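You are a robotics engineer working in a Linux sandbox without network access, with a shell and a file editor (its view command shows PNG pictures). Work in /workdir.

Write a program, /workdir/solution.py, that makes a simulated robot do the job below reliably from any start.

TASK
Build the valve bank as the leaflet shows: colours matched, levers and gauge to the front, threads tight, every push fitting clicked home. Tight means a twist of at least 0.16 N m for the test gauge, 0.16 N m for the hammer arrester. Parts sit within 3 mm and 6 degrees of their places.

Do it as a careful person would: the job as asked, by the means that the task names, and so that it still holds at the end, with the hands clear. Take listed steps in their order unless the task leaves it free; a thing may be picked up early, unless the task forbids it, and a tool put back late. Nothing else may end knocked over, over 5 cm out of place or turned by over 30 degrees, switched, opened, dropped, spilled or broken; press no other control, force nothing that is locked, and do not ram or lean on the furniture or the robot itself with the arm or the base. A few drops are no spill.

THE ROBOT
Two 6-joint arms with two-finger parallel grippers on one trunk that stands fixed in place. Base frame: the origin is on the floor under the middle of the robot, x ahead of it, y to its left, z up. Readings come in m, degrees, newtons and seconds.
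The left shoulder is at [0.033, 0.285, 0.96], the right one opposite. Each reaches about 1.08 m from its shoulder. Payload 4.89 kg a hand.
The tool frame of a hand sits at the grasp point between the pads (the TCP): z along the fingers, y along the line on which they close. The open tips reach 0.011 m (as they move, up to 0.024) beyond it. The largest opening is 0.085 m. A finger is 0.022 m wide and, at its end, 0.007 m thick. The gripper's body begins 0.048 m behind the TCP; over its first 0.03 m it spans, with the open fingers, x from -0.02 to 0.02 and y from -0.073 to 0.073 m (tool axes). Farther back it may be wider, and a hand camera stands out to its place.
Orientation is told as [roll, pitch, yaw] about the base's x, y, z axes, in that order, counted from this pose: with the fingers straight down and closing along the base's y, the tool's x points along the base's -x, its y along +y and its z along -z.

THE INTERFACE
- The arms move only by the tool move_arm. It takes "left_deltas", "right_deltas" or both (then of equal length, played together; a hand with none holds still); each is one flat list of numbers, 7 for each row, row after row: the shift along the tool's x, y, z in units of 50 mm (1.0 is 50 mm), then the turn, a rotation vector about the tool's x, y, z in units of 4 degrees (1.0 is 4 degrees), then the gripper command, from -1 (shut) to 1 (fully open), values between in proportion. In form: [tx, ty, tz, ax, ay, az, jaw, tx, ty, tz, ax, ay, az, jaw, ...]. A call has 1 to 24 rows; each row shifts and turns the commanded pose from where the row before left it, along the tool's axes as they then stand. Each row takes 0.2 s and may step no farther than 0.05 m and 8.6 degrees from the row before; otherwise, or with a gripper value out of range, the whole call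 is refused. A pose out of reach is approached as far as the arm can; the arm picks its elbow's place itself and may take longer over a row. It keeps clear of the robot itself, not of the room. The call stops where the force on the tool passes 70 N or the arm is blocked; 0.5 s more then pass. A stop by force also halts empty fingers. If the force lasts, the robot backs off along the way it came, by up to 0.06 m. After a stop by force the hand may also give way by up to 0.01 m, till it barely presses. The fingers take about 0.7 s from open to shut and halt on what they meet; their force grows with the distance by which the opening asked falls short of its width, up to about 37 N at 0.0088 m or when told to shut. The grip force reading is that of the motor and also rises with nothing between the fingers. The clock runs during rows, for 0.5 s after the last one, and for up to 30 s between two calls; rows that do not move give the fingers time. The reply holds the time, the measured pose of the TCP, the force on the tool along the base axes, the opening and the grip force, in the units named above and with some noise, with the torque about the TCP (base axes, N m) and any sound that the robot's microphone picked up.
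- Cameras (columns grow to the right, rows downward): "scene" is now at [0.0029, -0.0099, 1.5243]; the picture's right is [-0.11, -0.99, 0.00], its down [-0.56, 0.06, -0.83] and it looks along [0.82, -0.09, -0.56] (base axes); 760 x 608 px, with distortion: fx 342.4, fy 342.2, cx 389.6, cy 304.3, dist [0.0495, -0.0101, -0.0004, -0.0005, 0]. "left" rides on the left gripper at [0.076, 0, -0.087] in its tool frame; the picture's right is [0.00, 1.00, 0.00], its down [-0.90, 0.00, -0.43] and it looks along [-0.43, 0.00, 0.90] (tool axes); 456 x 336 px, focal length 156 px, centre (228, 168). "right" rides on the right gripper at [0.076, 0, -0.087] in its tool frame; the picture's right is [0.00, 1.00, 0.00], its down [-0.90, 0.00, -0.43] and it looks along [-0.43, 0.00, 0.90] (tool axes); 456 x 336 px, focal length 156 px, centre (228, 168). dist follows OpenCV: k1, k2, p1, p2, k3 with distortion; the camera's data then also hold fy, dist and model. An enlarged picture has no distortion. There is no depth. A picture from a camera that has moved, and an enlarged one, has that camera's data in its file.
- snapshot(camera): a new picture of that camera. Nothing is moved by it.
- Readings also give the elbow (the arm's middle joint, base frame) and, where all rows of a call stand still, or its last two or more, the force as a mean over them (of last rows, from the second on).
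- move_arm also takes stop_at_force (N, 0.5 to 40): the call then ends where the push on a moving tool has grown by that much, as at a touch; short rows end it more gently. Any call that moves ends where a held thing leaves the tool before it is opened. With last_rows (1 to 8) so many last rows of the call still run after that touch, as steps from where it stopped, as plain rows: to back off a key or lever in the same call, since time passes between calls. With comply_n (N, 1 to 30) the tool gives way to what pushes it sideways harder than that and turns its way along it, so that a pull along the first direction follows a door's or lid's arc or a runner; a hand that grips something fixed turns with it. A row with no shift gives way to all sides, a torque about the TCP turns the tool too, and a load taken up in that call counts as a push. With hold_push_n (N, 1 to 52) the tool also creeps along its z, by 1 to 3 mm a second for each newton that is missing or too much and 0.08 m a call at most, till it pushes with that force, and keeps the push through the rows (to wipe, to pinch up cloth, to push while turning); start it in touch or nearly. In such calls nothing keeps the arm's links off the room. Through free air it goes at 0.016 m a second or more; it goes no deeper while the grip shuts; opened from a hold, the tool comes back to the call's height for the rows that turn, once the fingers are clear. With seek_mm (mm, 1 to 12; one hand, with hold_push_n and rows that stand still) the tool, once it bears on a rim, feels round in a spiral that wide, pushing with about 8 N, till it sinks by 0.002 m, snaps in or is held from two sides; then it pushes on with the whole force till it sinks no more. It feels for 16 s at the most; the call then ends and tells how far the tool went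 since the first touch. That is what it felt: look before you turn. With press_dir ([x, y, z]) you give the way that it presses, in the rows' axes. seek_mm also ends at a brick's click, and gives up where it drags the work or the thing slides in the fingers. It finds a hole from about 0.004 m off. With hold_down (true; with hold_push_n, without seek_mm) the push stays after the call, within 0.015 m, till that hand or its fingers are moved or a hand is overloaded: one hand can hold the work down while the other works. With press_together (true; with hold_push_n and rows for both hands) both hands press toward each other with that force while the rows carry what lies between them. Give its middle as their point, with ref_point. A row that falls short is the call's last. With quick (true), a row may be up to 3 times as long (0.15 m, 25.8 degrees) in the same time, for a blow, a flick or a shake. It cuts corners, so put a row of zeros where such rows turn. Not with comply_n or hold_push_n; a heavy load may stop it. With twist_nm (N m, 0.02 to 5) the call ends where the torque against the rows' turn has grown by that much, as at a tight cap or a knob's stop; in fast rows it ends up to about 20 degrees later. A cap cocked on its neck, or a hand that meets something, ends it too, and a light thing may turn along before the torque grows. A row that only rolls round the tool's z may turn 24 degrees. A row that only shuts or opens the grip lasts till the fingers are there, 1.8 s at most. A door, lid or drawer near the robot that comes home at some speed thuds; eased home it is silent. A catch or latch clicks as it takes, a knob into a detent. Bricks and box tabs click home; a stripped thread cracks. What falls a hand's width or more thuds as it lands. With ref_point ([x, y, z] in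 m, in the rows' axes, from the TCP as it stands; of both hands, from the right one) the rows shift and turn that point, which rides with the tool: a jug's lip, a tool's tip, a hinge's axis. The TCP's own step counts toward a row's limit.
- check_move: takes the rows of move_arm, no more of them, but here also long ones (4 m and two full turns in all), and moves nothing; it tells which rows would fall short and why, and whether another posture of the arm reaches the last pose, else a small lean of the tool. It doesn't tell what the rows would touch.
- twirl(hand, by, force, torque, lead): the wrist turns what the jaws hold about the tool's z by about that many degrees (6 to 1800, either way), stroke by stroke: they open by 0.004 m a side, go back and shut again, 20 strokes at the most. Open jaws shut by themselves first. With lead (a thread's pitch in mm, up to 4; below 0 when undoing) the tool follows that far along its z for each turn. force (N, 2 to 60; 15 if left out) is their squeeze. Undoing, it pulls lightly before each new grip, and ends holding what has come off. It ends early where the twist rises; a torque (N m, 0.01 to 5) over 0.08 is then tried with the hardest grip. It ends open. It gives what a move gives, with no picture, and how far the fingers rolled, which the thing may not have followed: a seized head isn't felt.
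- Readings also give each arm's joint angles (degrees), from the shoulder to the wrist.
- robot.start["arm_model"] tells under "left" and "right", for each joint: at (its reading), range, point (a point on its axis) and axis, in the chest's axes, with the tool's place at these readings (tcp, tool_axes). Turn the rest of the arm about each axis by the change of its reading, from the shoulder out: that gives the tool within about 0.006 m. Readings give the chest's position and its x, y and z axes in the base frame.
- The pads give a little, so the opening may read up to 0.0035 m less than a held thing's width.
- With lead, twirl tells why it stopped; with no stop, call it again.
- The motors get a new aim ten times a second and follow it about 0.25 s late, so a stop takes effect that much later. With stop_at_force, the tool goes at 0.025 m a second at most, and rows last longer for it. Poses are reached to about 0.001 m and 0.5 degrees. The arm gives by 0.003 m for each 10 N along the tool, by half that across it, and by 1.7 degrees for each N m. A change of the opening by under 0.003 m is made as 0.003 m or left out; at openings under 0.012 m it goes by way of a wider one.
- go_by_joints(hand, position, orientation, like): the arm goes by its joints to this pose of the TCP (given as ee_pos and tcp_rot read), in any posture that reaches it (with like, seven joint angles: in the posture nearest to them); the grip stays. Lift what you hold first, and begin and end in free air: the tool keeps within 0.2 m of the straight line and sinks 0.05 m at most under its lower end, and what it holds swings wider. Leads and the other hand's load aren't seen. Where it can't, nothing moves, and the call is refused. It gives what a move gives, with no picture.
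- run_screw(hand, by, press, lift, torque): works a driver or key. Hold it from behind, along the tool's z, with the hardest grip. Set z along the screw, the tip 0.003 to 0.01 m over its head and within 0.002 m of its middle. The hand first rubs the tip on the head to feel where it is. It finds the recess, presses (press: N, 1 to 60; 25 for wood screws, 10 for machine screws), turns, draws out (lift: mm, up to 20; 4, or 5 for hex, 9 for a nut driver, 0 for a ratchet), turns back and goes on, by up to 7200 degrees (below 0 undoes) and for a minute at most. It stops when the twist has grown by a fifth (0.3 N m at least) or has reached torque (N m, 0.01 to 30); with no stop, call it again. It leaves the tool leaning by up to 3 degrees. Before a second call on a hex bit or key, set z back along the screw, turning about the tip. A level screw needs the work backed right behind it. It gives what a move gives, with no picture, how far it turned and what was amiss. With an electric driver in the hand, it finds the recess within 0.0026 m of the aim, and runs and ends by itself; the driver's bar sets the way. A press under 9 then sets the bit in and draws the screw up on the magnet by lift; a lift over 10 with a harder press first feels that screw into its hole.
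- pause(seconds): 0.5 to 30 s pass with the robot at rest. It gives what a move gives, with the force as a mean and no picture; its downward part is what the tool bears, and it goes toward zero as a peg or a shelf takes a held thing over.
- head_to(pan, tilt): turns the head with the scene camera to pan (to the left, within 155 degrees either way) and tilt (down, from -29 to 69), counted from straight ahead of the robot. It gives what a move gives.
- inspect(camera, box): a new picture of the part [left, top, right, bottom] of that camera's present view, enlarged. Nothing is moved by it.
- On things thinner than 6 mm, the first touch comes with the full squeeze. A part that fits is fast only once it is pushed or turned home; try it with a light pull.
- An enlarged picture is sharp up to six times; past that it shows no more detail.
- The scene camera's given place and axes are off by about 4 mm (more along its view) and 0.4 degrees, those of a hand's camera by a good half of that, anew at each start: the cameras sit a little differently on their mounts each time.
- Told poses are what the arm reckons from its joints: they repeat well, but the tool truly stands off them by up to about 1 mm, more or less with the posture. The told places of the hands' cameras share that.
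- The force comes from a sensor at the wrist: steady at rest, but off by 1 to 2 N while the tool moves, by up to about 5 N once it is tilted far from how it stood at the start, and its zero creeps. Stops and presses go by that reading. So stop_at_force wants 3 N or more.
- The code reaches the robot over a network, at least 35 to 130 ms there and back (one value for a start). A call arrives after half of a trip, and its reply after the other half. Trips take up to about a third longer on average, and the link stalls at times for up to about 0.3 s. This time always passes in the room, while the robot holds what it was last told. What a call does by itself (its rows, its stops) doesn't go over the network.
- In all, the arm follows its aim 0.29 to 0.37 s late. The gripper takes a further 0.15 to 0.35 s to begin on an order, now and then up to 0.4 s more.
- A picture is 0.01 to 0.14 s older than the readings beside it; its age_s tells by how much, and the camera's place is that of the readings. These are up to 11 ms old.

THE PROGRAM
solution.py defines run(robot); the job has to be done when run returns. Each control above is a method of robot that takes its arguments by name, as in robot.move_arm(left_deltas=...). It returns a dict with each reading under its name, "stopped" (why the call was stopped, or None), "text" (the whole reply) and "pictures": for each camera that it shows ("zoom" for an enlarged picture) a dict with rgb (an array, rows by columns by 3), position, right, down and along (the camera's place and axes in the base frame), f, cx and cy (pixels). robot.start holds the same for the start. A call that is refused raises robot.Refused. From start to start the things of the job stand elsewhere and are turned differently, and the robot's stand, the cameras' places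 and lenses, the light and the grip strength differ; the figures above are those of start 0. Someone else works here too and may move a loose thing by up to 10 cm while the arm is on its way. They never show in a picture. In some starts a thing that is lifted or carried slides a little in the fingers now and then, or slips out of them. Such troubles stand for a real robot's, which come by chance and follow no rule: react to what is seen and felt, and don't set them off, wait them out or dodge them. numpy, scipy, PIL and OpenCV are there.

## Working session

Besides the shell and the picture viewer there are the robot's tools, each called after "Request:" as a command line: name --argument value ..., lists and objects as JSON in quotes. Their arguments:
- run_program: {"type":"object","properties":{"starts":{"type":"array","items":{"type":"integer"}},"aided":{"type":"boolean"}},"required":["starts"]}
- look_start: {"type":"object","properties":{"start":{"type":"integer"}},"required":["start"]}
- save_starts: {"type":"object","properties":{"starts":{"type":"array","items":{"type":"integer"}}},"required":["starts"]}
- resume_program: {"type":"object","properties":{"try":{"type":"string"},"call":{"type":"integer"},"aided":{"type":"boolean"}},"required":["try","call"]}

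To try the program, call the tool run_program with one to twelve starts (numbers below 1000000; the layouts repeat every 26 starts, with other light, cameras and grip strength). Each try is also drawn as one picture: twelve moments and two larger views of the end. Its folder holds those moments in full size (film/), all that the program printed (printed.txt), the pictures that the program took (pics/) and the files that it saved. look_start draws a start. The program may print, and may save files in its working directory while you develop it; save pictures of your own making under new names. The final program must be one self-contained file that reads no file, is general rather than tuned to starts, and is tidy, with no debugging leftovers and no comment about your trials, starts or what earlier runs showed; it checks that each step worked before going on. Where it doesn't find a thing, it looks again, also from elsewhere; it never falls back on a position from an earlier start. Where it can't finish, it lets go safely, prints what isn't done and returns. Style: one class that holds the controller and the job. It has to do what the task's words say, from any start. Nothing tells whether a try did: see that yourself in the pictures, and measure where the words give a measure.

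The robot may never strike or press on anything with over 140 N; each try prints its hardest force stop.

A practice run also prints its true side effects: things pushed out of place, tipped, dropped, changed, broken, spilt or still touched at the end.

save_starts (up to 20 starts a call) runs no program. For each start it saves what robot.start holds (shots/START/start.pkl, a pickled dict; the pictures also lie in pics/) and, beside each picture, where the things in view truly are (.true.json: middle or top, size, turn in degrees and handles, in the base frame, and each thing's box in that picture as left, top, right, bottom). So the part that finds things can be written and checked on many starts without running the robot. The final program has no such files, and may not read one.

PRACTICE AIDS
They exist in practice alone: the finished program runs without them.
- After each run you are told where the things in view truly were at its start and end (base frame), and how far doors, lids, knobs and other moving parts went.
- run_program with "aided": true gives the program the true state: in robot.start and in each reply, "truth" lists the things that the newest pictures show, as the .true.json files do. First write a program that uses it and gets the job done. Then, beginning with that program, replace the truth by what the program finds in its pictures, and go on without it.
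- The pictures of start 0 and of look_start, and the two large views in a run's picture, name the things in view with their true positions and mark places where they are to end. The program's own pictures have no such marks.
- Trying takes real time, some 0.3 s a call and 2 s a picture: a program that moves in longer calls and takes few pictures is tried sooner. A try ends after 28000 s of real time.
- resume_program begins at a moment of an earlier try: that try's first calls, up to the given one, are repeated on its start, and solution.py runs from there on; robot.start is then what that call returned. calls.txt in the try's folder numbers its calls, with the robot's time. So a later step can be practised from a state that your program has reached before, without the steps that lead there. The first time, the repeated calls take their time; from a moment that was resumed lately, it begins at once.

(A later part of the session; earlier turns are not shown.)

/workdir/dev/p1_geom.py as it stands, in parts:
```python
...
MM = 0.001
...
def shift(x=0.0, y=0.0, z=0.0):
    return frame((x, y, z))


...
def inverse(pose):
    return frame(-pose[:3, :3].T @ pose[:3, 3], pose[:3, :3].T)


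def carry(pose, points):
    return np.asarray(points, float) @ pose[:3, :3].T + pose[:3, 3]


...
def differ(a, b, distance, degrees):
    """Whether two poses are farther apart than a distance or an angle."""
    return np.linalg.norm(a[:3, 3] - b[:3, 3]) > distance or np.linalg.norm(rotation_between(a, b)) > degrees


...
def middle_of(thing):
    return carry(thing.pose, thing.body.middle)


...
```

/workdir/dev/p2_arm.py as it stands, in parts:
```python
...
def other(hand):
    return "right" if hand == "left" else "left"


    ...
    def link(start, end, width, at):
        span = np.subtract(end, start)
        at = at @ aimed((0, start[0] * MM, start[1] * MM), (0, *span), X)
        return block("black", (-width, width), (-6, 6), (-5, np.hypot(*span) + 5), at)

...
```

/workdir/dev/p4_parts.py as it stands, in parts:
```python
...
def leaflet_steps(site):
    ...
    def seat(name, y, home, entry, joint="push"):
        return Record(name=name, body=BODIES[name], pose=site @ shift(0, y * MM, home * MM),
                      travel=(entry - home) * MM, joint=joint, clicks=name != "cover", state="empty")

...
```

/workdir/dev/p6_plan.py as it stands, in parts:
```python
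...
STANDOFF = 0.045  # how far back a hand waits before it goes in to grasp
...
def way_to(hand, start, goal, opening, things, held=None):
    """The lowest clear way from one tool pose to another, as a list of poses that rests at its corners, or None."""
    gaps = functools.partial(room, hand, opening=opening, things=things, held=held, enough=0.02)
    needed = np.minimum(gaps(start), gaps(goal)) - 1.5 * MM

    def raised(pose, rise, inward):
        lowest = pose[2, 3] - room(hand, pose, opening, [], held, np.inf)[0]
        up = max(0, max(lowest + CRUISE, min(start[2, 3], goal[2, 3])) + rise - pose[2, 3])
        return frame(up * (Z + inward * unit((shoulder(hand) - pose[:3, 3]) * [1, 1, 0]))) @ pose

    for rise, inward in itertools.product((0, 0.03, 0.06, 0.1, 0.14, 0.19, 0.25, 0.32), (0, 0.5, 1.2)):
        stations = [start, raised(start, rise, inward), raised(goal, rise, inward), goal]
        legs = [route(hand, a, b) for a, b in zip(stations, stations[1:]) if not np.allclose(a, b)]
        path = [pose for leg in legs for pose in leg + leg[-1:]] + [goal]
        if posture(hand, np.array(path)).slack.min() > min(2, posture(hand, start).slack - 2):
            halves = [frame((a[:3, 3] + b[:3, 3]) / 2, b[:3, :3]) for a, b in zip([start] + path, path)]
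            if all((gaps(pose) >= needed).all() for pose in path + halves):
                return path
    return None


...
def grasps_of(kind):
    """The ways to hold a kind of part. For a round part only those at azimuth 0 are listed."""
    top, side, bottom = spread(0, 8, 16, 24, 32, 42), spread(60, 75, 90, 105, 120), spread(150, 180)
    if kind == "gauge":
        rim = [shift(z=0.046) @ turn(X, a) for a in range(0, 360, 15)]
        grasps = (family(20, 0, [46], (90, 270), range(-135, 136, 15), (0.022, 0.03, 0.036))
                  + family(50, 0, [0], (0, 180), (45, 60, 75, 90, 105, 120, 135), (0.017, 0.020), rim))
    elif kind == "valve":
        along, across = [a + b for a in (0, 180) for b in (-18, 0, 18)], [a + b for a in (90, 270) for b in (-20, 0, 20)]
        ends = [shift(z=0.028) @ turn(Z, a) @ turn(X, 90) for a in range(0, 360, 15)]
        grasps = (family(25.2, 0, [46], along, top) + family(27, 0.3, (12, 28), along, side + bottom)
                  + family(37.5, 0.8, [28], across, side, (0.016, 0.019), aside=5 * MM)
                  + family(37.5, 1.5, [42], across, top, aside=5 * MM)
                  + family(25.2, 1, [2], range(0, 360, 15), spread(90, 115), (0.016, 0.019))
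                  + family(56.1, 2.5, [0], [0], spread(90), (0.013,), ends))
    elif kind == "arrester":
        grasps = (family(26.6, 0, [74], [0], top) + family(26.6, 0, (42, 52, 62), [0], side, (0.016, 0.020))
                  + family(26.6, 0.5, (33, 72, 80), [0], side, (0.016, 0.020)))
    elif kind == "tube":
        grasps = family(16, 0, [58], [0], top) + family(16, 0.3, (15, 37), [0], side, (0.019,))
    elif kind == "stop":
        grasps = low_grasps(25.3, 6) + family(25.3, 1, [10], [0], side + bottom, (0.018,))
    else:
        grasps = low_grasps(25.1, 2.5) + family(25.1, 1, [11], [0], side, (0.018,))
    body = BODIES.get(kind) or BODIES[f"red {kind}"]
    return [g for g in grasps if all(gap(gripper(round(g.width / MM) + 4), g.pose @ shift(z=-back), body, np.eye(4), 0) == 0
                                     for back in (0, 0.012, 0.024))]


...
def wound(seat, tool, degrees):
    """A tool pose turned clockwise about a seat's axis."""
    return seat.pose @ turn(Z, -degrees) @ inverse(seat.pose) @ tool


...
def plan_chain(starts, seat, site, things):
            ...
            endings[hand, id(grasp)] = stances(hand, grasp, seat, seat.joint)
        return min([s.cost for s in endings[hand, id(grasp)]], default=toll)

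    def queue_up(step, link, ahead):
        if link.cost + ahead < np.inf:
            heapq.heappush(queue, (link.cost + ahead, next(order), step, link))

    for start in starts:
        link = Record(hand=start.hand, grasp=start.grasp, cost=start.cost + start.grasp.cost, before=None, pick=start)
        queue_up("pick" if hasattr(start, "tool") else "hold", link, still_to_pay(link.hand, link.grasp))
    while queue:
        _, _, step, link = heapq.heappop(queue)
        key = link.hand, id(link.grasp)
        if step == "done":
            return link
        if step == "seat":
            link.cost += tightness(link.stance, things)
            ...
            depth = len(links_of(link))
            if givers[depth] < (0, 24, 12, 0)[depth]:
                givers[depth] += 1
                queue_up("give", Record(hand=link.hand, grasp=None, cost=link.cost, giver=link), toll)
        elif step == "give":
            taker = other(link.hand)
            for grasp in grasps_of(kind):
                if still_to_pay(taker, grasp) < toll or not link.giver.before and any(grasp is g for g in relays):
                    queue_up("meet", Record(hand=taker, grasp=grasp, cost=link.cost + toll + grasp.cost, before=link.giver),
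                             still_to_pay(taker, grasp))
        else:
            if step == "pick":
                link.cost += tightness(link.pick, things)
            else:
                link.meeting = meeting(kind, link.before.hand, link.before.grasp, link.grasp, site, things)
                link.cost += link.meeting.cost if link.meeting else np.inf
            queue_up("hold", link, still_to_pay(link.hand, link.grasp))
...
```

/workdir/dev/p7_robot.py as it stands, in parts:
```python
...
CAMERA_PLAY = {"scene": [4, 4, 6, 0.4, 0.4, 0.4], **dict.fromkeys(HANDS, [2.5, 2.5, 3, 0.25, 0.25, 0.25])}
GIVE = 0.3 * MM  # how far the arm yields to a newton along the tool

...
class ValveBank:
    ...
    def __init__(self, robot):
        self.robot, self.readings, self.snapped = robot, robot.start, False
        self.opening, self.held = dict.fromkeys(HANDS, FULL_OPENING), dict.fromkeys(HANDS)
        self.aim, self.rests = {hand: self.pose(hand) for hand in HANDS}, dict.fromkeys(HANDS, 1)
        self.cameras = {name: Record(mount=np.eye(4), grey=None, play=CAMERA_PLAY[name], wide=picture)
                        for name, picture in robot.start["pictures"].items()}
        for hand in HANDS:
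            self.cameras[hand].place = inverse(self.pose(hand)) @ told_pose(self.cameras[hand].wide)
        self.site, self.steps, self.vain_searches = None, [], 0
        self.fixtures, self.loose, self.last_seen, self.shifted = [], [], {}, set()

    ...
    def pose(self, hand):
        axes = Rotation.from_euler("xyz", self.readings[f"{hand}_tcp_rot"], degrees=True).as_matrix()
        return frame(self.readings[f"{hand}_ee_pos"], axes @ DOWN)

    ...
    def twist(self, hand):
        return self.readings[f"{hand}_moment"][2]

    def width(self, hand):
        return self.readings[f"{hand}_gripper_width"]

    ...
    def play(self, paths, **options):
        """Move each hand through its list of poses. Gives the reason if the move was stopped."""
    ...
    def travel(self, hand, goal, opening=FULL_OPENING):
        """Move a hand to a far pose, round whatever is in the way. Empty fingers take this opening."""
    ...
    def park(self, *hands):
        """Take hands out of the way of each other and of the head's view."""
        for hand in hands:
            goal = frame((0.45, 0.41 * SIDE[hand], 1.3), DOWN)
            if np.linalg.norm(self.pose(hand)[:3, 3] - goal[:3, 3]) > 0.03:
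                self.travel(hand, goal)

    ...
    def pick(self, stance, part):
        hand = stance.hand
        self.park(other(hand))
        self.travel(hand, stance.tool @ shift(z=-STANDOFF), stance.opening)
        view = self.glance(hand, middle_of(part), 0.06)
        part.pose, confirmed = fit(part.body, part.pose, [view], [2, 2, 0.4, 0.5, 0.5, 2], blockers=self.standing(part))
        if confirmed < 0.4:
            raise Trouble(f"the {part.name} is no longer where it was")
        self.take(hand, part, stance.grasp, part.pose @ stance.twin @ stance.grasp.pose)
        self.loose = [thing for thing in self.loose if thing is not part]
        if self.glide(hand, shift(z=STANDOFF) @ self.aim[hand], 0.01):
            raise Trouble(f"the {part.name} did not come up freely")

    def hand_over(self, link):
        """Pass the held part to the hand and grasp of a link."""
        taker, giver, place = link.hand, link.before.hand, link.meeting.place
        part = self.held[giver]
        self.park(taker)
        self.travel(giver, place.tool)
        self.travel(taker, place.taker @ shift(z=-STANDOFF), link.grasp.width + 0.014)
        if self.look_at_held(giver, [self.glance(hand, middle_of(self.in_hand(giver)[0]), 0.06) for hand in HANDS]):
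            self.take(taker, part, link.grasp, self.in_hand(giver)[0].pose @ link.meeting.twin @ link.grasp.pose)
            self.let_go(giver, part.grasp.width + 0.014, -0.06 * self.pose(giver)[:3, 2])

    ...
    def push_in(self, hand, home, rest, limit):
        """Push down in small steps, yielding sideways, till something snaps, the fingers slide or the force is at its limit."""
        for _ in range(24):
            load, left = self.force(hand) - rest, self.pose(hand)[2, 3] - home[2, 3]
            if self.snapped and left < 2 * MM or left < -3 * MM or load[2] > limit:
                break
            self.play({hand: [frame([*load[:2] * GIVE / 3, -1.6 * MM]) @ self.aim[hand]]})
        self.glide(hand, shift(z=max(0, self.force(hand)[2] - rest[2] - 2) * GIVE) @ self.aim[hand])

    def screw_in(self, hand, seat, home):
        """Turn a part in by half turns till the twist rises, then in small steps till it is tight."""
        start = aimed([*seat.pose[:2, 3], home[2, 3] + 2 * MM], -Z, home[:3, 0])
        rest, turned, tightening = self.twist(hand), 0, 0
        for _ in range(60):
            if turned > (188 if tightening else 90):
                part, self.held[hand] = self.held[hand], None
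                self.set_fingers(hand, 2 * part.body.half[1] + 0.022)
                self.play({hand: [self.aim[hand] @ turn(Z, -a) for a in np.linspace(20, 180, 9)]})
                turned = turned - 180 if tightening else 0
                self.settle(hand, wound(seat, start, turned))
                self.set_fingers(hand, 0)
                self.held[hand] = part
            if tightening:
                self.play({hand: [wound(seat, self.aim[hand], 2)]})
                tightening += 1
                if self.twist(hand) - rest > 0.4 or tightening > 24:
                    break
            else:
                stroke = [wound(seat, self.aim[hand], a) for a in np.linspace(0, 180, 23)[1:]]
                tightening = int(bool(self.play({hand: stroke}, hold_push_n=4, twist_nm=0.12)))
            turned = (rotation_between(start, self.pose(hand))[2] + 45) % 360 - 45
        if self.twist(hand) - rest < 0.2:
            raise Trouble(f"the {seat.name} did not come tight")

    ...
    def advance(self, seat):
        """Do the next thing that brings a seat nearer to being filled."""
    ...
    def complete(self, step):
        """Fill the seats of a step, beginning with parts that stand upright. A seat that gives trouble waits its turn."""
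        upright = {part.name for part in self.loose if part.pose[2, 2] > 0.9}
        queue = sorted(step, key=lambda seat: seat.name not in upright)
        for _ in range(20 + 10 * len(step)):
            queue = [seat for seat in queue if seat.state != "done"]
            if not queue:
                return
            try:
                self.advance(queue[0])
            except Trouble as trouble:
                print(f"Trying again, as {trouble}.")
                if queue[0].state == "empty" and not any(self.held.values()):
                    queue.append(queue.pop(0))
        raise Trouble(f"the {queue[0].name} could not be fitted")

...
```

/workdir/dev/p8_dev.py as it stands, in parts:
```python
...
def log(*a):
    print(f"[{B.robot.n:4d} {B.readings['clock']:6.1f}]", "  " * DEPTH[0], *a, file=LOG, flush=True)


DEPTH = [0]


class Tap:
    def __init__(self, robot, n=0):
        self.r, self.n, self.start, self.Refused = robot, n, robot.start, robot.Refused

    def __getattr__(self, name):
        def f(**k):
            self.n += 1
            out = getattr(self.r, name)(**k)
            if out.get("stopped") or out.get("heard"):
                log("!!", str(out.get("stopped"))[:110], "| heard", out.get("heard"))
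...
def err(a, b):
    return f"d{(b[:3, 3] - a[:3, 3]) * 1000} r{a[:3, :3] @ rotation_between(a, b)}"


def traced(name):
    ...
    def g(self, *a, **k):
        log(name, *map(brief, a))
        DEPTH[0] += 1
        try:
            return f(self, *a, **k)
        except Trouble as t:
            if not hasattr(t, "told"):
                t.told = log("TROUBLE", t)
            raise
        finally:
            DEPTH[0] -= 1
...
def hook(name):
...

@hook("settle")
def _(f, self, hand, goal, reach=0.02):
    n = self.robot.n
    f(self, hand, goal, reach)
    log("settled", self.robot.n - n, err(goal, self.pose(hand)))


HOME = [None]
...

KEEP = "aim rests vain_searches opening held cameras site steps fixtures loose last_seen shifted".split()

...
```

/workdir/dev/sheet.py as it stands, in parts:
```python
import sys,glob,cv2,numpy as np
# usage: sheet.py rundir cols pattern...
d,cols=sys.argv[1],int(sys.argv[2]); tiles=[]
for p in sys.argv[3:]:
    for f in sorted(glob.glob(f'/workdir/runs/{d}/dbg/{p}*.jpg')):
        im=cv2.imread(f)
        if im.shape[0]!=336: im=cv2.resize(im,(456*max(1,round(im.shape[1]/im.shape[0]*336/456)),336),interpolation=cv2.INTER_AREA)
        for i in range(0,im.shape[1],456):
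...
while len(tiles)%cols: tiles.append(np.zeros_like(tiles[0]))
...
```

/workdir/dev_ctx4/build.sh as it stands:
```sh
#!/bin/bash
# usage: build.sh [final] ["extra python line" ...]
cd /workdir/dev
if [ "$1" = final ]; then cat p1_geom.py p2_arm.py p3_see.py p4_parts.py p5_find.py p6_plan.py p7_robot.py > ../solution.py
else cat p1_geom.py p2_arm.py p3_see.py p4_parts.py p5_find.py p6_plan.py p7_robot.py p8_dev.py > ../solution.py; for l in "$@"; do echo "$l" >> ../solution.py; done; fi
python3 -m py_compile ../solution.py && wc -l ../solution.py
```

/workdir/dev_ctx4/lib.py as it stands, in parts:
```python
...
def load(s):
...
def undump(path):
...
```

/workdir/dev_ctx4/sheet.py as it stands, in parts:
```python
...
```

```bash
cd /workdir/dev && cat > ed.py <<'EOF'
def sub(path, old, new, count=1):
    s=open(path).read()
    assert s.count(old)>=1, (path, old)
    assert count!=1 or s.count(old)==1, (path, old, s.count(old))
    open(path,'w').write(s.replace(old,new))
def span(path, start, end, new):
    s=open(path).read(); assert s.count(start)==1,(start,s.count(start)); a=s.index(start); b=s.index(end,a)
    open(path,'w').write(s[:a]+new+s[b:])
EOF
python3 - <<'EOF'
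from ed import *
f='p6_plan.py'
sub(f,'''    for rise, inward in itertools.product((0, 0.03, 0.06, 0.1, 0.14, 0.19, 0.25, 0.32), (0, 0.5, 1.2)):
        stations = [start, raised(start, rise, inward), raised(goal, rise, inward), goal]
''','''    leaving, arriving = ([pose @ shift(z=-back) for back in (0, 0.08)] for pose in (start, goal))
    for rise, first, last, inward in itertools.product((0, 0.03, 0.06, 0.1, 0.14, 0.19, 0.25, 0.32), leaving, arriving, (0, 0.5, 1.2)):
        stations = [start, first, raised(first, rise, inward), raised(last, rise, inward), last, goal]
''')
sub(f,'''across, side, (0.016, 0.019), aside=5 * MM)''','''across, side, (0.013, 0.015), aside=5 * MM)''')
sub(f,'''    def queue_up(step, link, ahead):''','''    def price(grasp):
        failures = sum(f.width == grasp.width and not differ(f.pose, grasp.pose, 0.01, 25) for f in seat.failed_grasps)
        return grasp.cost + 4 * max(0, failures - 1)

    def queue_up(step, link, ahead):''')
sub(f,'cost=start.cost + start.grasp.cost,','cost=start.cost + price(start.grasp),')
sub(f,'cost=link.cost + toll + grasp.cost,','cost=link.cost + toll + price(grasp),')
sub('p4_parts.py','''clicks=name != "cover", state="empty")''','''clicks=name != "cover", state="empty", failed_grasps=[])''')
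f='p7_robot.py'
sub(f,'GIVE = 0.3 * MM','GIVE = 0.5 * MM')
sub(f,'''[*load[:2] * GIVE / 3, -1.6 * MM]''','''[*load[:2] * GIVE / 4, -2.4 * MM]''')
sub(f,'''        self.site, self.steps, self.vain_searches = None, [], 0
''','''        self.site, self.steps, self.vain_searches, self.attempt = None, [], 0, None
''')
sub(f,'''        hand = stance.hand
        self.park(other(hand))
        self.travel(hand, stance.tool @ shift(z=-STANDOFF), stance.opening)''','''        hand, self.attempt = stance.hand, stance.grasp
        self.park(other(hand))
        self.travel(hand, stance.tool @ shift(z=-STANDOFF), stance.opening)''')
sub(f,'''        part = self.held[giver]
        self.park(taker)''','''        part, self.attempt = self.held[giver], link.grasp
        self.park(taker)''')
sub(f,'''            try:
                self.advance(queue[0])
            except Trouble as trouble:
                print(f"Trying again, as {trouble}.")
''','''            try:
                self.attempt = None
                self.advance(queue[0])
            except Trouble as trouble:
                print(f"Trying again, as {trouble}.")
                queue[0].failed_grasps += filter(None, [self.attempt])
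''')
sub(f,'''        for _ in range(60):
            if turned >''','''        for _ in range(70):
            if turned >''')
sub(f,'''                self.play({hand: [wound(seat, self.aim[hand], 2)]})
                tightening += 1
                if self.twist(hand) - rest > 0.4 or tightening > 24:
                    break
''','''                before = self.twist(hand) - rest
                self.play({hand: [wound(seat, self.aim[hand], 2 if before < 0.25 else 1)]})
                tightening += 1
                if before > 0.14 and self.twist(hand) - rest > min(before + 0.14, 0.6) or tightening > 40:
                    break
''')
f='p8_dev.py'
sub(f,'''DEPTH = [0]
''','''DEPTH = [0]
SAID = Counter()
_print = print


def print(*a, **k):
    if "file" not in k:
        SAID[a] += 1
        if SAID[a] > 2:
            return
    _print(*a, **k)
''')
sub(f,'''t.told = log("TROUBLE", t)''','''t.told = log("TROUBLE", t)''')
sub(f,'''@hook("settle")''','''@hook("set_fingers")
def _(f, self, hand, opening):
    f(self, hand, opening)
    if opening == 0 and not HOME[0]:
        log("shut", self.width(hand))


@hook("settle")''')
sub(f,'''    log("settled", self.robot.n - n, err(goal, self.pose(hand)))''','''    if not HOME[0]:
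        log("settled", self.robot.n - n, err(goal, self.pose(hand)))''')
sub(f,'KEEP = "aim','KEEP = "attempt aim')
EOF
cat > /workdir/dev/lg.sh <<'EOF'
#!/bin/bash
# compact log: lg.sh RUNDIR
grep -v "^\[[ 0-9.]*\]  *d\[" /workdir/runs/$1/log.txt | grep -v "register\|settled\|!! stopped in row [0-9]* ([a-z]* hand): the \(force on the tool changed\|torque\)\|push_in\|screw_in\| shut \|  check [a-z]\| examine " | cut -c1-${2:-150}
EOF
chmod +x lg.sh; ./build.sh
python3 - <<'EOF'
from lib import *
D=undump('023_start3/dbg/0032_held'); t=D.things[0]; print(middle_of(t), carry(t.pose,[0,0,0.0355]), carry(t.pose,[0,0,0.046]), carry(D.tool@inverse(D.grasp),t.body.middle))
EOF
```

```text
2009 ../solution.py
[0.7229 0.0046 0.8703] [0.7229 0.0045 0.8704] [0.7259 0.011  0.8781] [0.7224 0.0034 0.8737]
```

Request:
run_program --starts '[0,1,3,4,6,8]'

```text
start 0: the program ran to its end; ended at 1142 s after 640 calls; force stops 0; side effects: none; picture: runs/024_start0/film.png
truly, at the start (base frame, m): collet cover middle [0.951, -0.226, 0.747], turned 158.0 degrees; collet cover middle [0.825, -0.53, 0.747], turned -129.0 degrees; collet cover middle [0.72, -0.158, 0.747], turned -2.0 degrees; collet cover middle [0.962, -0.3, 0.747], turned 127.0 degrees; red handled valve middle [0.799, 0.338, 0.766], turned 131.0 degrees; red line tube middle [0.758, 0.422, 0.791], turned -92.0 degrees; end stop middle [0.755, -0.288, 0.753], turned -24.0 degrees; blue handled valve middle [0.68, 0.324, 0.782], turned -92.0 degrees; blue line tube middle [0.898, 0.418, 0.791], turned -92.0 degrees; end stop middle [0.657, -0.342, 0.753], turned -104.0 degrees; green handled valve middle [0.89, 0.318, 0.782], turned -92.0 degrees; green line tube middle [0.688, 0.424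, 0.791], turned -92.0 degrees; end stop middle [0.703, -0.077, 0.753], turned 7.0 degrees; yellow handled valve middle [0.75, 0.322, 0.782], turned -92.0 degrees; yellow line tube middle [0.828, 0.42, 0.791], turned -92.0 degrees; end stop middle [0.751, -0.219, 0.753], turned -35.0 degrees
truly, at the end (base frame, m): collet cover middle [0.82, 0.02, 0.857], turned -163.0 degrees; collet cover middle [0.82, -0.04, 0.857], turned -89.0 degrees; collet cover middle [0.821, 0.08, 0.857], turned -3.0 degrees; collet cover middle [0.82, -0.1, 0.857], turned 156.0 degrees; red handled valve middle [0.815, 0.08, 0.822], turned -91.0 degrees; red line tube middle [0.82, 0.08, 0.87], turned -123.0 degrees; end stop middle [0.82, 0.02, 0.903], turned 2.0 degrees; blue handled valve middle [0.815, 0.02, 0.822], turned -90.0 degrees; blue line tube middle [0.82, 0.02, 0.87], turned -117.0 degrees; end stop middle [0.82, 0.08, 0.903], turned -67.0 degrees; green handled valve middle [0.815, -0.04, 0.822], turned -90.0 degrees; green line tube middle [0.82, -0.04, 0.87], turned -129.0 degrees; end stop middle [0.82, -0.04, 0.903], turned 0.0 degrees; yellow handled valve middle [0.815, -0.1, 0.822], turned -90.0 degrees; yellow line tube middle [0.82, -0.1, 0.87], turned -139.0 degrees; end stop middle [0.82, -0.1, 0.903], turned -44.0 degrees
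Trying again, as the stop is no longer where it was.
The valve bank is built.
calls 640 clock 1142.2 real 1559

start 1: the program ran to its end; ended at 1138 s after 637 calls; force stops 0; side effects: none; picture: runs/024_start1/film.png
truly, at the start (base frame, m): collet cover middle [0.701, -0.078, 0.747], turned -138.0 degrees; collet cover middle [0.682, -0.417, 0.747], turned -148.0 degrees; collet cover middle [0.682, -0.364, 0.747], turned 66.0 degrees; collet cover middle [0.783, -0.519, 0.747], turned 31.0 degrees; red handled valve middle [0.838, 0.302, 0.782], turned -87.0 degrees; red line tube middle [0.768, 0.398, 0.791], turned -87.0 degrees; end stop middle [0.789, -0.296, 0.753], turned 30.0 degrees; blue handled valve middle [0.633, 0.308, 0.752], turned 79.0 degrees; blue line tube middle [0.907, 0.406, 0.791], turned -87.0 degrees; end stop middle [0.734, -0.287, 0.753], turned -139.0 degrees; green handled valve middle [0.901, 0.335, 0.766], turned 100.0 degrees; green line tube middle [0.698, 0.393, 0.791], turned -87.0 degrees; end stop middle [0.775, -0.38, 0.753], turned -7.0 degrees; yellow handled valve middle [0.768, 0.297, 0.782], turned -87.0 degrees; yellow line tube middle [0.837, 0.402, 0.791], turned -87.0 degrees; end stop middle [0.721, -0.171, 0.753], turned -117.0 degrees
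truly, at the end (base frame, m): collet cover middle [0.821, 0.08, 0.857], turned -145.0 degrees; collet cover middle [0.821, -0.1, 0.857], turned -104.0 degrees; collet cover middle [0.821, 0.02, 0.857], turned 73.0 degrees; collet cover middle [0.821, -0.04, 0.857], turned 91.0 degrees; red handled valve middle [0.815, 0.08, 0.822], turned -89.0 degrees; red line tube middle [0.82, 0.08, 0.87], turned -104.0 degrees; end stop middle [0.82, -0.1, 0.903], turned 40.0 degrees; blue handled valve middle [0.815, 0.02, 0.822], turned -90.0 degrees; blue line tube middle [0.82, 0.02, 0.87], turned -116.0 degrees; end stop middle [0.82, 0.02, 0.903], turned -102.0 degrees; green handled valve middle [0.815, -0.04, 0.822], turned -89.0 degrees; green line tube middle [0.82, -0.04, 0.87], turned -125.0 degrees; end stop middle [0.821, 0.08, 0.903], turned 24.0 degrees; yellow handled valve middle [0.815, -0.1, 0.822], turned -90.0 degrees; yellow line tube middle [0.82, -0.1, 0.87], turned -123.0 degrees; end stop middle [0.821, -0.04, 0.903], turned -118.0 degrees
The valve bank is built.
calls 637 clock 1137.8 real 1526

start 3: the program ran to its end; ended at 1213 s after 679 calls; force stops 0; side effects: none; picture: runs/024_start3/film.png
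truly, at the start (base frame, m): collet cover middle [0.88, -0.601, 0.747], turned -18.0 degrees; collet cover middle [0.923, -0.146, 0.747], turned 125.0 degrees; collet cover middle [0.66, -0.531, 0.747], turned -174.0 degrees; collet cover middle [0.65, -0.271, 0.747], turned -120.0 degrees; red handled valve middle [0.936, 0.178, 0.782], turned -91.0 degrees; red line tube middle [0.873, 0.279, 0.791], turned -91.0 degrees; end stop middle [1.003, -0.407, 0.753], turned 158.0 degrees; blue handled valve middle [0.743, 0.159, 0.759], turned -148.0 degrees; blue line tube middle [1.012, 0.276, 0.791], turned -91.0 degrees; end stop middle [0.705, -0.599, 0.753], turned 20.0 degrees; green handled valve middle [0.986, 0.155, 0.766], turned -159.0 degrees; green line tube middle [0.803, 0.28, 0.791], turned -91.0 degrees; end stop middle [0.941, -0.589, 0.753], turned -110.0 degrees; yellow handled valve middle [0.866, 0.179, 0.782], turned -91.0 degrees; yellow line tube middle [0.943, 0.277, 0.791], turned -91.0 degrees; end stop middle [0.863, -0.382, 0.753], turned 91.0 degrees
truly, at the end (base frame, m): collet cover middle [0.82, -0.2, 0.857], turned 40.0 degrees; collet cover middle [0.82, -0.021, 0.857], turned 129.0 degrees; collet cover middle [0.82, -0.079, 0.857], turned -95.0 degrees; collet cover middle [0.821, -0.14, 0.857], turned -96.0 degrees; red handled valve middle [0.815, -0.02, 0.822], turned -90.0 degrees; red line tube middle [0.82, -0.02, 0.87], turned -111.0 degrees; end stop middle [0.82, -0.08, 0.903], turned 178.0 degrees; blue handled valve middle [0.815, -0.082, 0.822], turned -70.0 degrees; blue line tube middle [0.82, -0.08, 0.87], turned -117.0 degrees; end stop middle [0.82, -0.14, 0.903], turned 61.0 degrees; green handled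 valve middle [0.815, -0.14, 0.822], turned -91.0 degrees; green line tube middle [0.82, -0.14, 0.87], turned -127.0 degrees; end stop middle [0.82, -0.2, 0.903], turned -88.0 degrees; yellow handled valve middle [0.815, -0.2, 0.822], turned -90.0 degrees; yellow line tube middle [0.82, -0.2, 0.87], turned -125.0 degrees; end stop middle [0.82, -0.02, 0.903], turned 106.0 degrees
Trying again, as the green valve did not come up freely.
Trying again, as the green valve slipped out of the fingers.
The valve bank is built.
calls 679 clock 1212.8 real 1616

start 4: the program ran to its end; ended at 1241 s after 709 calls; force stops 0; side effects: none; picture: runs/024_start4/film.png
truly, at the start (base frame, m): collet cover middle [0.716, -0.275, 0.747], turned -46.0 degrees; collet cover middle [0.764, -0.625, 0.747], turned 51.0 degrees; collet cover middle [0.651, -0.485, 0.747], turned -167.0 degrees; collet cover middle [0.667, -0.067, 0.747], turned 28.0 degrees; red handled valve middle [0.937, 0.202, 0.782], turned -87.0 degrees; red line tube middle [0.867, 0.299, 0.791], turned -87.0 degrees; end stop middle [0.957, -0.163, 0.753], turned 163.0 degrees; blue handled valve middle [0.768, 0.203, 0.766], turned 148.0 degrees; blue line tube middle [1.007, 0.306, 0.791], turned -87.0 degrees; green handled valve middle [1.007, 0.206, 0.782], turned -87.0 degrees; green line tube middle [0.798, 0.296, 0.791], turned -87.0 degrees; end stop middle [0.752, -0.37, 0.753], turned 164.0 degrees; yellow handled valve middle [0.867, 0.199, 0.782], turned -87.0 degrees; yellow line tube middle [0.937, 0.302, 0.791], turned -87.0 degrees; end stop middle [0.756, -0.5, 0.753], turned -47.0 degrees; test gauge middle [0.894, -0.338, 0.751], turned -176.0 degrees
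truly, at the end (base frame, m): collet cover middle [0.821, -0.14, 0.857], turned -16.0 degrees; collet cover middle [0.821, -0.08, 0.857], turned 124.0 degrees; collet cover middle [0.821, -0.2, 0.857], turned -122.0 degrees; collet cover middle [0.82, -0.021, 0.857], turned 32.0 degrees; red handled valve middle [0.815, -0.02, 0.822], turned -89.0 degrees; red line tube middle [0.82, -0.02, 0.87], turned -110.0 degrees; end stop middle [0.82, -0.2, 0.903], turned 121.0 degrees; blue handled valve middle [0.815, -0.08, 0.822], turned -90.0 degrees; blue line tube middle [0.82, -0.08, 0.87], turned -118.0 degrees; end stop middle [0.82, -0.14, 0.903], turned -106.0 degrees; green handled valve middle [0.815, -0.14, 0.822], turned -90.0 degrees; green line tube middle [0.82, -0.14, 0.87], turned -114.0 degrees; end stop middle [0.821, -0.08, 0.903], turned -179.0 degrees; yellow handled valve middle [0.815, -0.2, 0.822], turned -90.0 degrees; yellow line tube middle [0.82, -0.2, 0.87], turned -118.0 degrees; end stop middle [0.82, -0.02, 0.903], turned -14.0 degrees
Trying again, as the fingers did not shut properly on the cover.
Trying again, as the cover landed on the rim of its seat.
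Trying again, as the stop landed on the rim of its seat.
The valve bank is built.
calls 709 clock 1240.5 real 1648

start 6: the program ran to its end; ended at 1682 s after 892 calls; force stops 0; side effects: none; picture: runs/024_start6/film.png
truly, at the start (base frame, m): collet cover middle [0.916, -0.237, 0.747], turned 48.0 degrees; collet cover middle [0.946, -0.562, 0.747], turned 2.0 degrees; collet cover middle [0.96, -0.389, 0.747], turned -102.0 degrees; collet cover middle [0.942, -0.014, 0.747], turned -48.0 degrees; red handled valve middle [0.932, 0.256, 0.782], turned -99.0 degrees; red line tube middle [0.884, 0.365, 0.791], turned -99.0 degrees; end stop middle [0.716, -0.093, 0.753], turned 127.0 degrees; blue handled valve middle [0.648, 0.213, 0.752], turned 8.0 degrees; blue line tube middle [1.023, 0.343, 0.791], turned -99.0 degrees; end stop middle [0.768, -0.442, 0.753], turned -51.0 degrees; green handled valve middle [0.971, 0.248, 0.766], turned 146.0 degrees; green line tube middle [0.815, 0.376, 0.791], turned -99.0 degrees; end stop middle [0.73, -0.579, 0.753], turned -48.0 degrees; yellow handled valve middle [0.843, 0.241, 0.766], turned -158.0 degrees; yellow line tube middle [0.953, 0.354, 0.791], turned -99.0 degrees; end stop middle [0.705, -0.196, 0.753], turned -155.0 degrees
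truly, at the end (base frame, m): 
Trying again, as the stop slipped out of the fingers.
Trying again, as the stop can't be picked up.
Trying again, as the stop can't be picked up.
Giving up, as the stop could not be fitted.
Not done: stop, stop.
calls 892 clock 1682.0 real 2154

start 8: the program ran to its end; ended at 1135 s after 646 calls; force stops 0; side effects: none; picture: runs/024_start8/film.png
truly, at the start (base frame, m): collet cover middle [0.714, 0.062, 0.747], turned 106.0 degrees; collet cover middle [0.697, -0.239, 0.747], turned 79.0 degrees; collet cover middle [0.978, -0.055, 0.747], turned 113.0 degrees; collet cover middle [0.853, -0.156, 0.747], turned -77.0 degrees; red handled valve middle [0.942, 0.401, 0.782], turned -85.0 degrees; red line tube middle [0.869, 0.495, 0.791], turned -85.0 degrees; end stop middle [0.939, -0.21, 0.753], turned -9.0 degrees; blue handled valve middle [0.671, 0.358, 0.752], turned -170.0 degrees; blue line tube middle [1.008, 0.507, 0.791], turned -85.0 degrees; end stop middle [0.735, -0.344, 0.753], turned -7.0 degrees; green handled valve middle [1.011, 0.407, 0.782], turned -85.0 degrees; green line tube middle [0.799, 0.49, 0.791], turned -85.0 degrees; end stop middle [0.671, -0.441, 0.753], turned 22.0 degrees; yellow handled valve middle [0.897, 0.372, 0.766], turned -46.0 degrees; yellow line tube middle [0.939, 0.501, 0.791], turned -85.0 degrees; end stop middle [0.709, -0.04, 0.753], turned -72.0 degrees
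truly, at the end (base frame, m): collet cover middle [0.821, 0.0, 0.857], turned 117.0 degrees; collet cover middle [0.82, 0.119, 0.857], turned 68.0 degrees; collet cover middle [0.821, 0.061, 0.857], turned 154.0 degrees; collet cover middle [0.819, 0.18, 0.857], turned -64.0 degrees; red handled valve middle [0.815, 0.18, 0.822], turned -89.0 degrees; red line tube middle [0.82, 0.18, 0.869], turned -116.0 degrees; end stop middle [0.82, 0.12, 0.903], turned 20.0 degrees; blue handled valve middle [0.815, 0.12, 0.822], turned -90.0 degrees; blue line tube middle [0.82, 0.12, 0.869], turned -114.0 degrees; end stop middle [0.82, 0.06, 0.903], turned 36.0 degrees; green handled valve middle [0.815, 0.06, 0.822], turned -90.0 degrees; green line tube middle [0.82, 0.06, 0.87], turned -122.0 degrees; end stop middle [0.82, 0.18, 0.903], turned 77.0 degrees; yellow handled valve middle [0.815, 0.0, 0.822], turned -90.0 degrees; yellow line tube middle [0.82, 0.0, 0.87], turned -111.0 degrees; end stop middle [0.82, 0.0, 0.903], turned -84.0 degrees
The valve bank is built.
calls 646 clock 1134.5 real 1519
```

View /workdir/runs/024_start0/film.png

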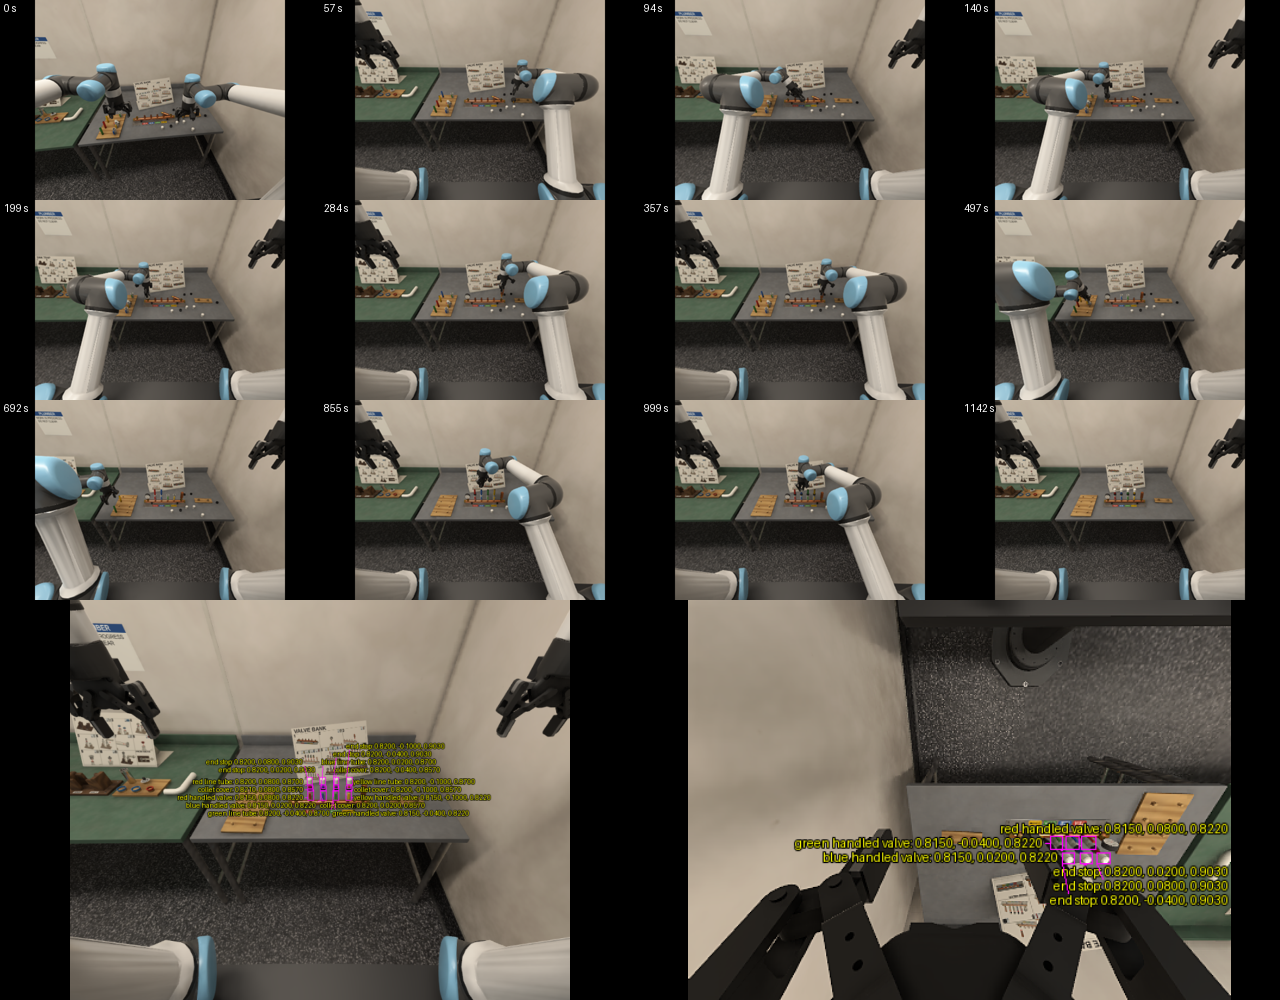

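```bash
cd /workdir/dev && ./lg.sh 024_start3 | awk '/fetch red valve|fetch .* valve/{p=1} /fetch .* tube/{n++} p&&n<3' | cut -c1-140 | head -90
```

```text
[ 183  375.1]  fetch red valve@[816, -20, 822]t0
[ 188  390.4]      found (5s of 2) [red valve@[937, 178, 782]t0 tr1.16, green valve@[987, 155, 766]t90 tr1.16]
[ 188  390.4]    plan (0s) [<left w25 c0.3>]
[ 188  390.4]    pick <left w25 c0.3 lean8 roll-12 op43> red valve@[937, 178, 782]t0 tr1.16
[ 190  400.1]      pre 0.69 d[-0.27  0.07 -0.15] r[ 0.05 -0.14 -0.84]
[ 195  407.4]      took d[0.37 0.32 0.14] r[-0.07 -0.03 -0.08] w 0.0245 g 45.9 F [-0.24 -0.96  0.49]
[ 196  409.2]  plan (0s) [<left w25 c0.1>]
[ 196  409.2]  mount <left w25 c0.1 lean8 roll3 op43> red valve@[816, -20, 822]t0
[ 199  413.0]    held 0.55 0.55 0.52 tool axes: d[0.6  0.16 0.45] r[0.41 0.41 0.2 ] w 0.0245
[ 201  417.3]    push d[ 0.29 -0.21 12.06] r[-0.06 -0.14  0.34] F [ 0.3 -0.2 -1. ]
[ 213  427.9]      !! None | heard snap
[ 218  432.9]  check 0.68 d[-0.51  0.07  0.53] r[ 0.22  0.15 -0.9 ]
[ 218  432.9]  fetch yellow valve@[815, -199, 822]t0
[ 222  442.1]      found (2s of 1) [yellow valve@[867, 179, 782]t0 tr1.05]
[ 222  442.1]    plan (0s) [<left w25 c1.5>]
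[ 222  442.1]    pick <left w25 c0.5 lean24 roll-12 op43> yellow valve@[867, 179, 782]t0 tr1.05
[ 224  447.6]      pre 0.76 d[ 0.89 -0.24 -0.04] r[ 0.16 -0.2  -0.18]
[ 227  452.6]      took d[-0.11  0.1   0.12] r[-0.03 -0.16 -0.12] w 0.0245 g 45.5 F [-0.6  -1.84  0.85]
[ 228  454.3]  plan (0s) [<left w25 c1.0>]
[ 228  454.3]  mount <left w25 c1.0 lean24 roll13 op43> yellow valve@[815, -199, 822]t0
[ 231  459.1]    held 0.66 0.66 0.64 tool axes: d[0.49 0.48 0.15] r[-0.23  0.23 -0.65] w 0.0245
[ 234  464.4]    push d[-0.03 -0.2   9.43] r[-0.04 -0.13  0.04] F [ 0.3 -0.6 -3.2]
[ 244  473.1]      !! None | heard snap
[ 249  478.3]  check 0.67 d[ 0.11  0.12 -0.19] r[-0.11 -0.22 -0.06]
[ 249  478.3]  fetch blue valve@[815, -80, 822]t0
[ 253  488.4]      found (2s of 1) [blue valve@[745, 160, 757]t109 tr0.92]
[ 253  488.4]    plan (1s) [<left w25 c1.3>, <right w25 c11.0>]
[ 253  488.4]    pick <left w25 c0.1 lean7 roll-5 op43> blue valve@[745, 160, 757]t109 tr0.92
[ 255  495.5]      pre 0.84 d[ 0.01 -0.03 -0.07] r[ 1.4  -0.36  0.33]
[ 258  500.5]      took d[-0.08  0.27  0.5 ] r[ 0.02 -0.09  0.15] w 0.0245 g 45.8 F [-0.89  0.13 -0.22]
[ 259  502.2]  plan (0s) [<left w25 c0.0>, <right w25 c9.7>]
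[ 259  502.2]  hand_over <right w25 c9.7>
[ 265  516.5]    held 0.52 0.66 0.64 tool axes: d[ 4.28 -0.26  1.45] r[ 0.81 -1.63 -0.54] w 0.0245
[ 265  516.5]  plan (0s) [<left w25 c0.0>, <right w25 c9.8>]
[ 265  516.5]  hand_over <right w25 c9.8>
[ 272  533.3]    held 0.64 0.64 0.62 tool axes: d[-0.33  0.42  0.07] r[-0.    0.53  0.28] w 0.0245
[ 275  539.1]    took d[ 0.43 -0.59  0.94] r[ 0.05 -0.16  0.28] w 0.0248 g 45.4 F [-2.73  0.79  1.91]
[ 277  542.7]  plan (0s) [<right w25 c0.2>]
[ 277  542.7]  mount <right w25 c0.2 lean8 roll32 op43> blue valve@[815, -80, 822]t0
[ 282  555.2]    held 0.31 0.57 0.56 tool axes: d[1.79 1.19 2.03] r[-0.03 -0.21 -2.33] w 0.0248
[ 282  555.2]  plan (0s) [<right w25 c0.3>]
[ 282  555.2]  mount <right w25 c0.3 lean8 roll34 op43> blue valve@[815, -80, 822]t0
[ 285  557.9]    held 0.55 0.55 0.57 tool axes: d[ 0.3  -0.28  0.24] r[-0.14  0.09  1.63] w 0.0248
[ 287  562.1]    push d[ 0.05  0.09 11.7 ] r[ 0.   -0.08 -0.24] F [-0.1  0.2 -0.6]
[ 298  571.7]      !! None | heard snap
[ 303  576.9]  check 0.64 d[-0.09  0.04 -0.02] r[ 0.08 -0.08 -0.19]
[ 303  576.9]  fetch green valve@[815, -139, 822]t0
[ 308  592.2]      found (1s of 1) [green valve@[987, 155, 766]t90 tr1.35]
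[ 308  592.2]    plan (1s) [<left w56 c4.1>, <right w38 c14.8>]
[ 308  592.2]    pick <left w56 c1.0 lean22 roll30 op74> green valve@[987, 155, 766]t90 tr1.35
[ 310  597.4]      pre 0.85 d[-0.28 -0.46  0.11] r[-0.15  0.08 -0.3 ]
[ 315  605.4]      took d[ 0.08  0.23 -0.34] r[0.15 0.29 0.1 ] w 0.056 g 45.3 F [-1.37 -0.98  0.26]
[ 316  605.4]      !! stopped in row 5 (left hand): the held thing left the tool; the commanded pose is now the measured one | heard None
[ 316  607.0]      TROUBLE the green valve did not come up freely
[ 316  607.0]  plan (0s) [<left w56 c0.0>, <right w38 c10.7>]
[ 316  607.0]  hand_over <right w38 c10.7>
[ 317  613.2]    TROUBLE the green valve slipped out of the fingers
[ 317  613.2]  fetch green valve@[815, -139, 822]t0
[ 317  613.2]    find_missing
[ 324  619.5]      found (0s of 1) [green valve@[984, 154, 766]t90 tr1.40]
[ 328  631.8]        found (2s of 1) [green valve@[983, 155, 766]t90 tr1.37]
[ 332  639.7]      found (2s of 1) [green valve@[983, 155, 766]t90 tr1.35]
[ 332  639.7]    plan (0s) [<left w25 c4.8>, <right w25 c13.8>]
[ 332  639.7]    pick <left w25 c1.7 lean22 roll-59 op43> green valve@[983, 155, 766]t90 tr1.35
[ 334  644.0]      pre 0.83 d[ 0.32  0.08 -0.17] r[ 0.03  0.06 -0.05]
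[ 337  649.7]      took d[-0.26  0.35 -0.43] r[ 0.   -0.14 -0.12] w 0.0252 g 46.1 F [-1.32 -1.84  0.2 ]
[ 338  651.5]  plan (0s) [<left w25 c0.0>, <right w25 c9.0>]
[ 338  651.5]  hand_over <right w25 c9.0>
[ 343  666.2]    held 0.70 0.70 0.68 tool axes: d[ 0.23  0.32 -1.28] r[ 1.2   0.34 -1.49] w 0.0252
[ 348  674.7]    took d[ 0.02  0.01 -0.03] r[ 0.17 -0.13 -0.  ] w 0.0245 g 46.0 F [-0.95  1.17  0.22]
[ 350  677.7]  plan (0s) [<right w25 c0.0>]
[ 350  677.7]  mount <right w25 c0.0 lean0 roll-7 op43> green valve@[815, -139, 822]t0
[ 355  689.8]    held 0.67 0.67 0.65 tool axes: d[-1.07  1.13  1.29] r[-0.24  0.4  -1.62] w 0.0245
[ 357  694.1]    push d[ 0.16 -0.03 10.72] r[-0.15  0.16  0.16] F [ 1.   0.1 -2.7]
[ 366  701.8]      !! None | heard snap
[ 371  706.8]  check 0.79 d[ 0.2  -0.18  0.04] r[-0.08 -0.51 -0.39]
[ 371  706.8]  fetch red tube@[821, -19, 869]t0
[ 376  721.0]      found (0s of 1) [red tube@[874, 279, 791]t0 tr1.03]
[ 376  721.0]    plan (0s) [<left w16 c0.2>]
[ 376  721.0]    pick <left w16 c0.1 lean8 roll5 op34> red tube@[874, 279, 791]t0 tr1.03
[ 378  724.3]      pre 0.91 d[ 0.23  0.15 -0.14] r[ 0.15 -0.11 -0.07]
[ 382  730.5]      took d[-0.74 -0.28 -0.56] r[ 0.17  0.15 -0.05] w 0.0161 g 45.7 F [-0.78 -1.1  -0.08]
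[ 383  732.2]  plan (0s) [<left w16 c0.1>]
[ 383  732.2]  mount <left w16 c0.1 lean8 roll6 op34> red tube@[821, -19, 869]t0
[ 386  736.7]    held 0.86 0.86 0.84 tool axes: d[-0.2   0.22 -1.23] r[ 0.39 -0.35 -0.06] w 0.0161
[ 388  741.0]    push d[-0.71 -0.12  2.38] r[-0.06 -0.11  0.09] F [ 0.2 -0.3  0.7]
[ 393  744.8]      !! None | heard snap
[ 398  750.0]  check 0.88 d[-0.63  0.12  1.09] r[ 0.35  0.48 -4.15]
[ 398  750.0]  fetch blue tube@[821, -79, 869]t0
[ 402  759.2]      found (0s of 1) [blue tube@[1014, 277, 791]t0 tr1.11]
```

```bash
cd /workdir/dev && python3 sheet.py 024_start3 4 0253_find 0265_held 0285_held 0303_check 0371_check 0398_check
```

```text
(no output)
```

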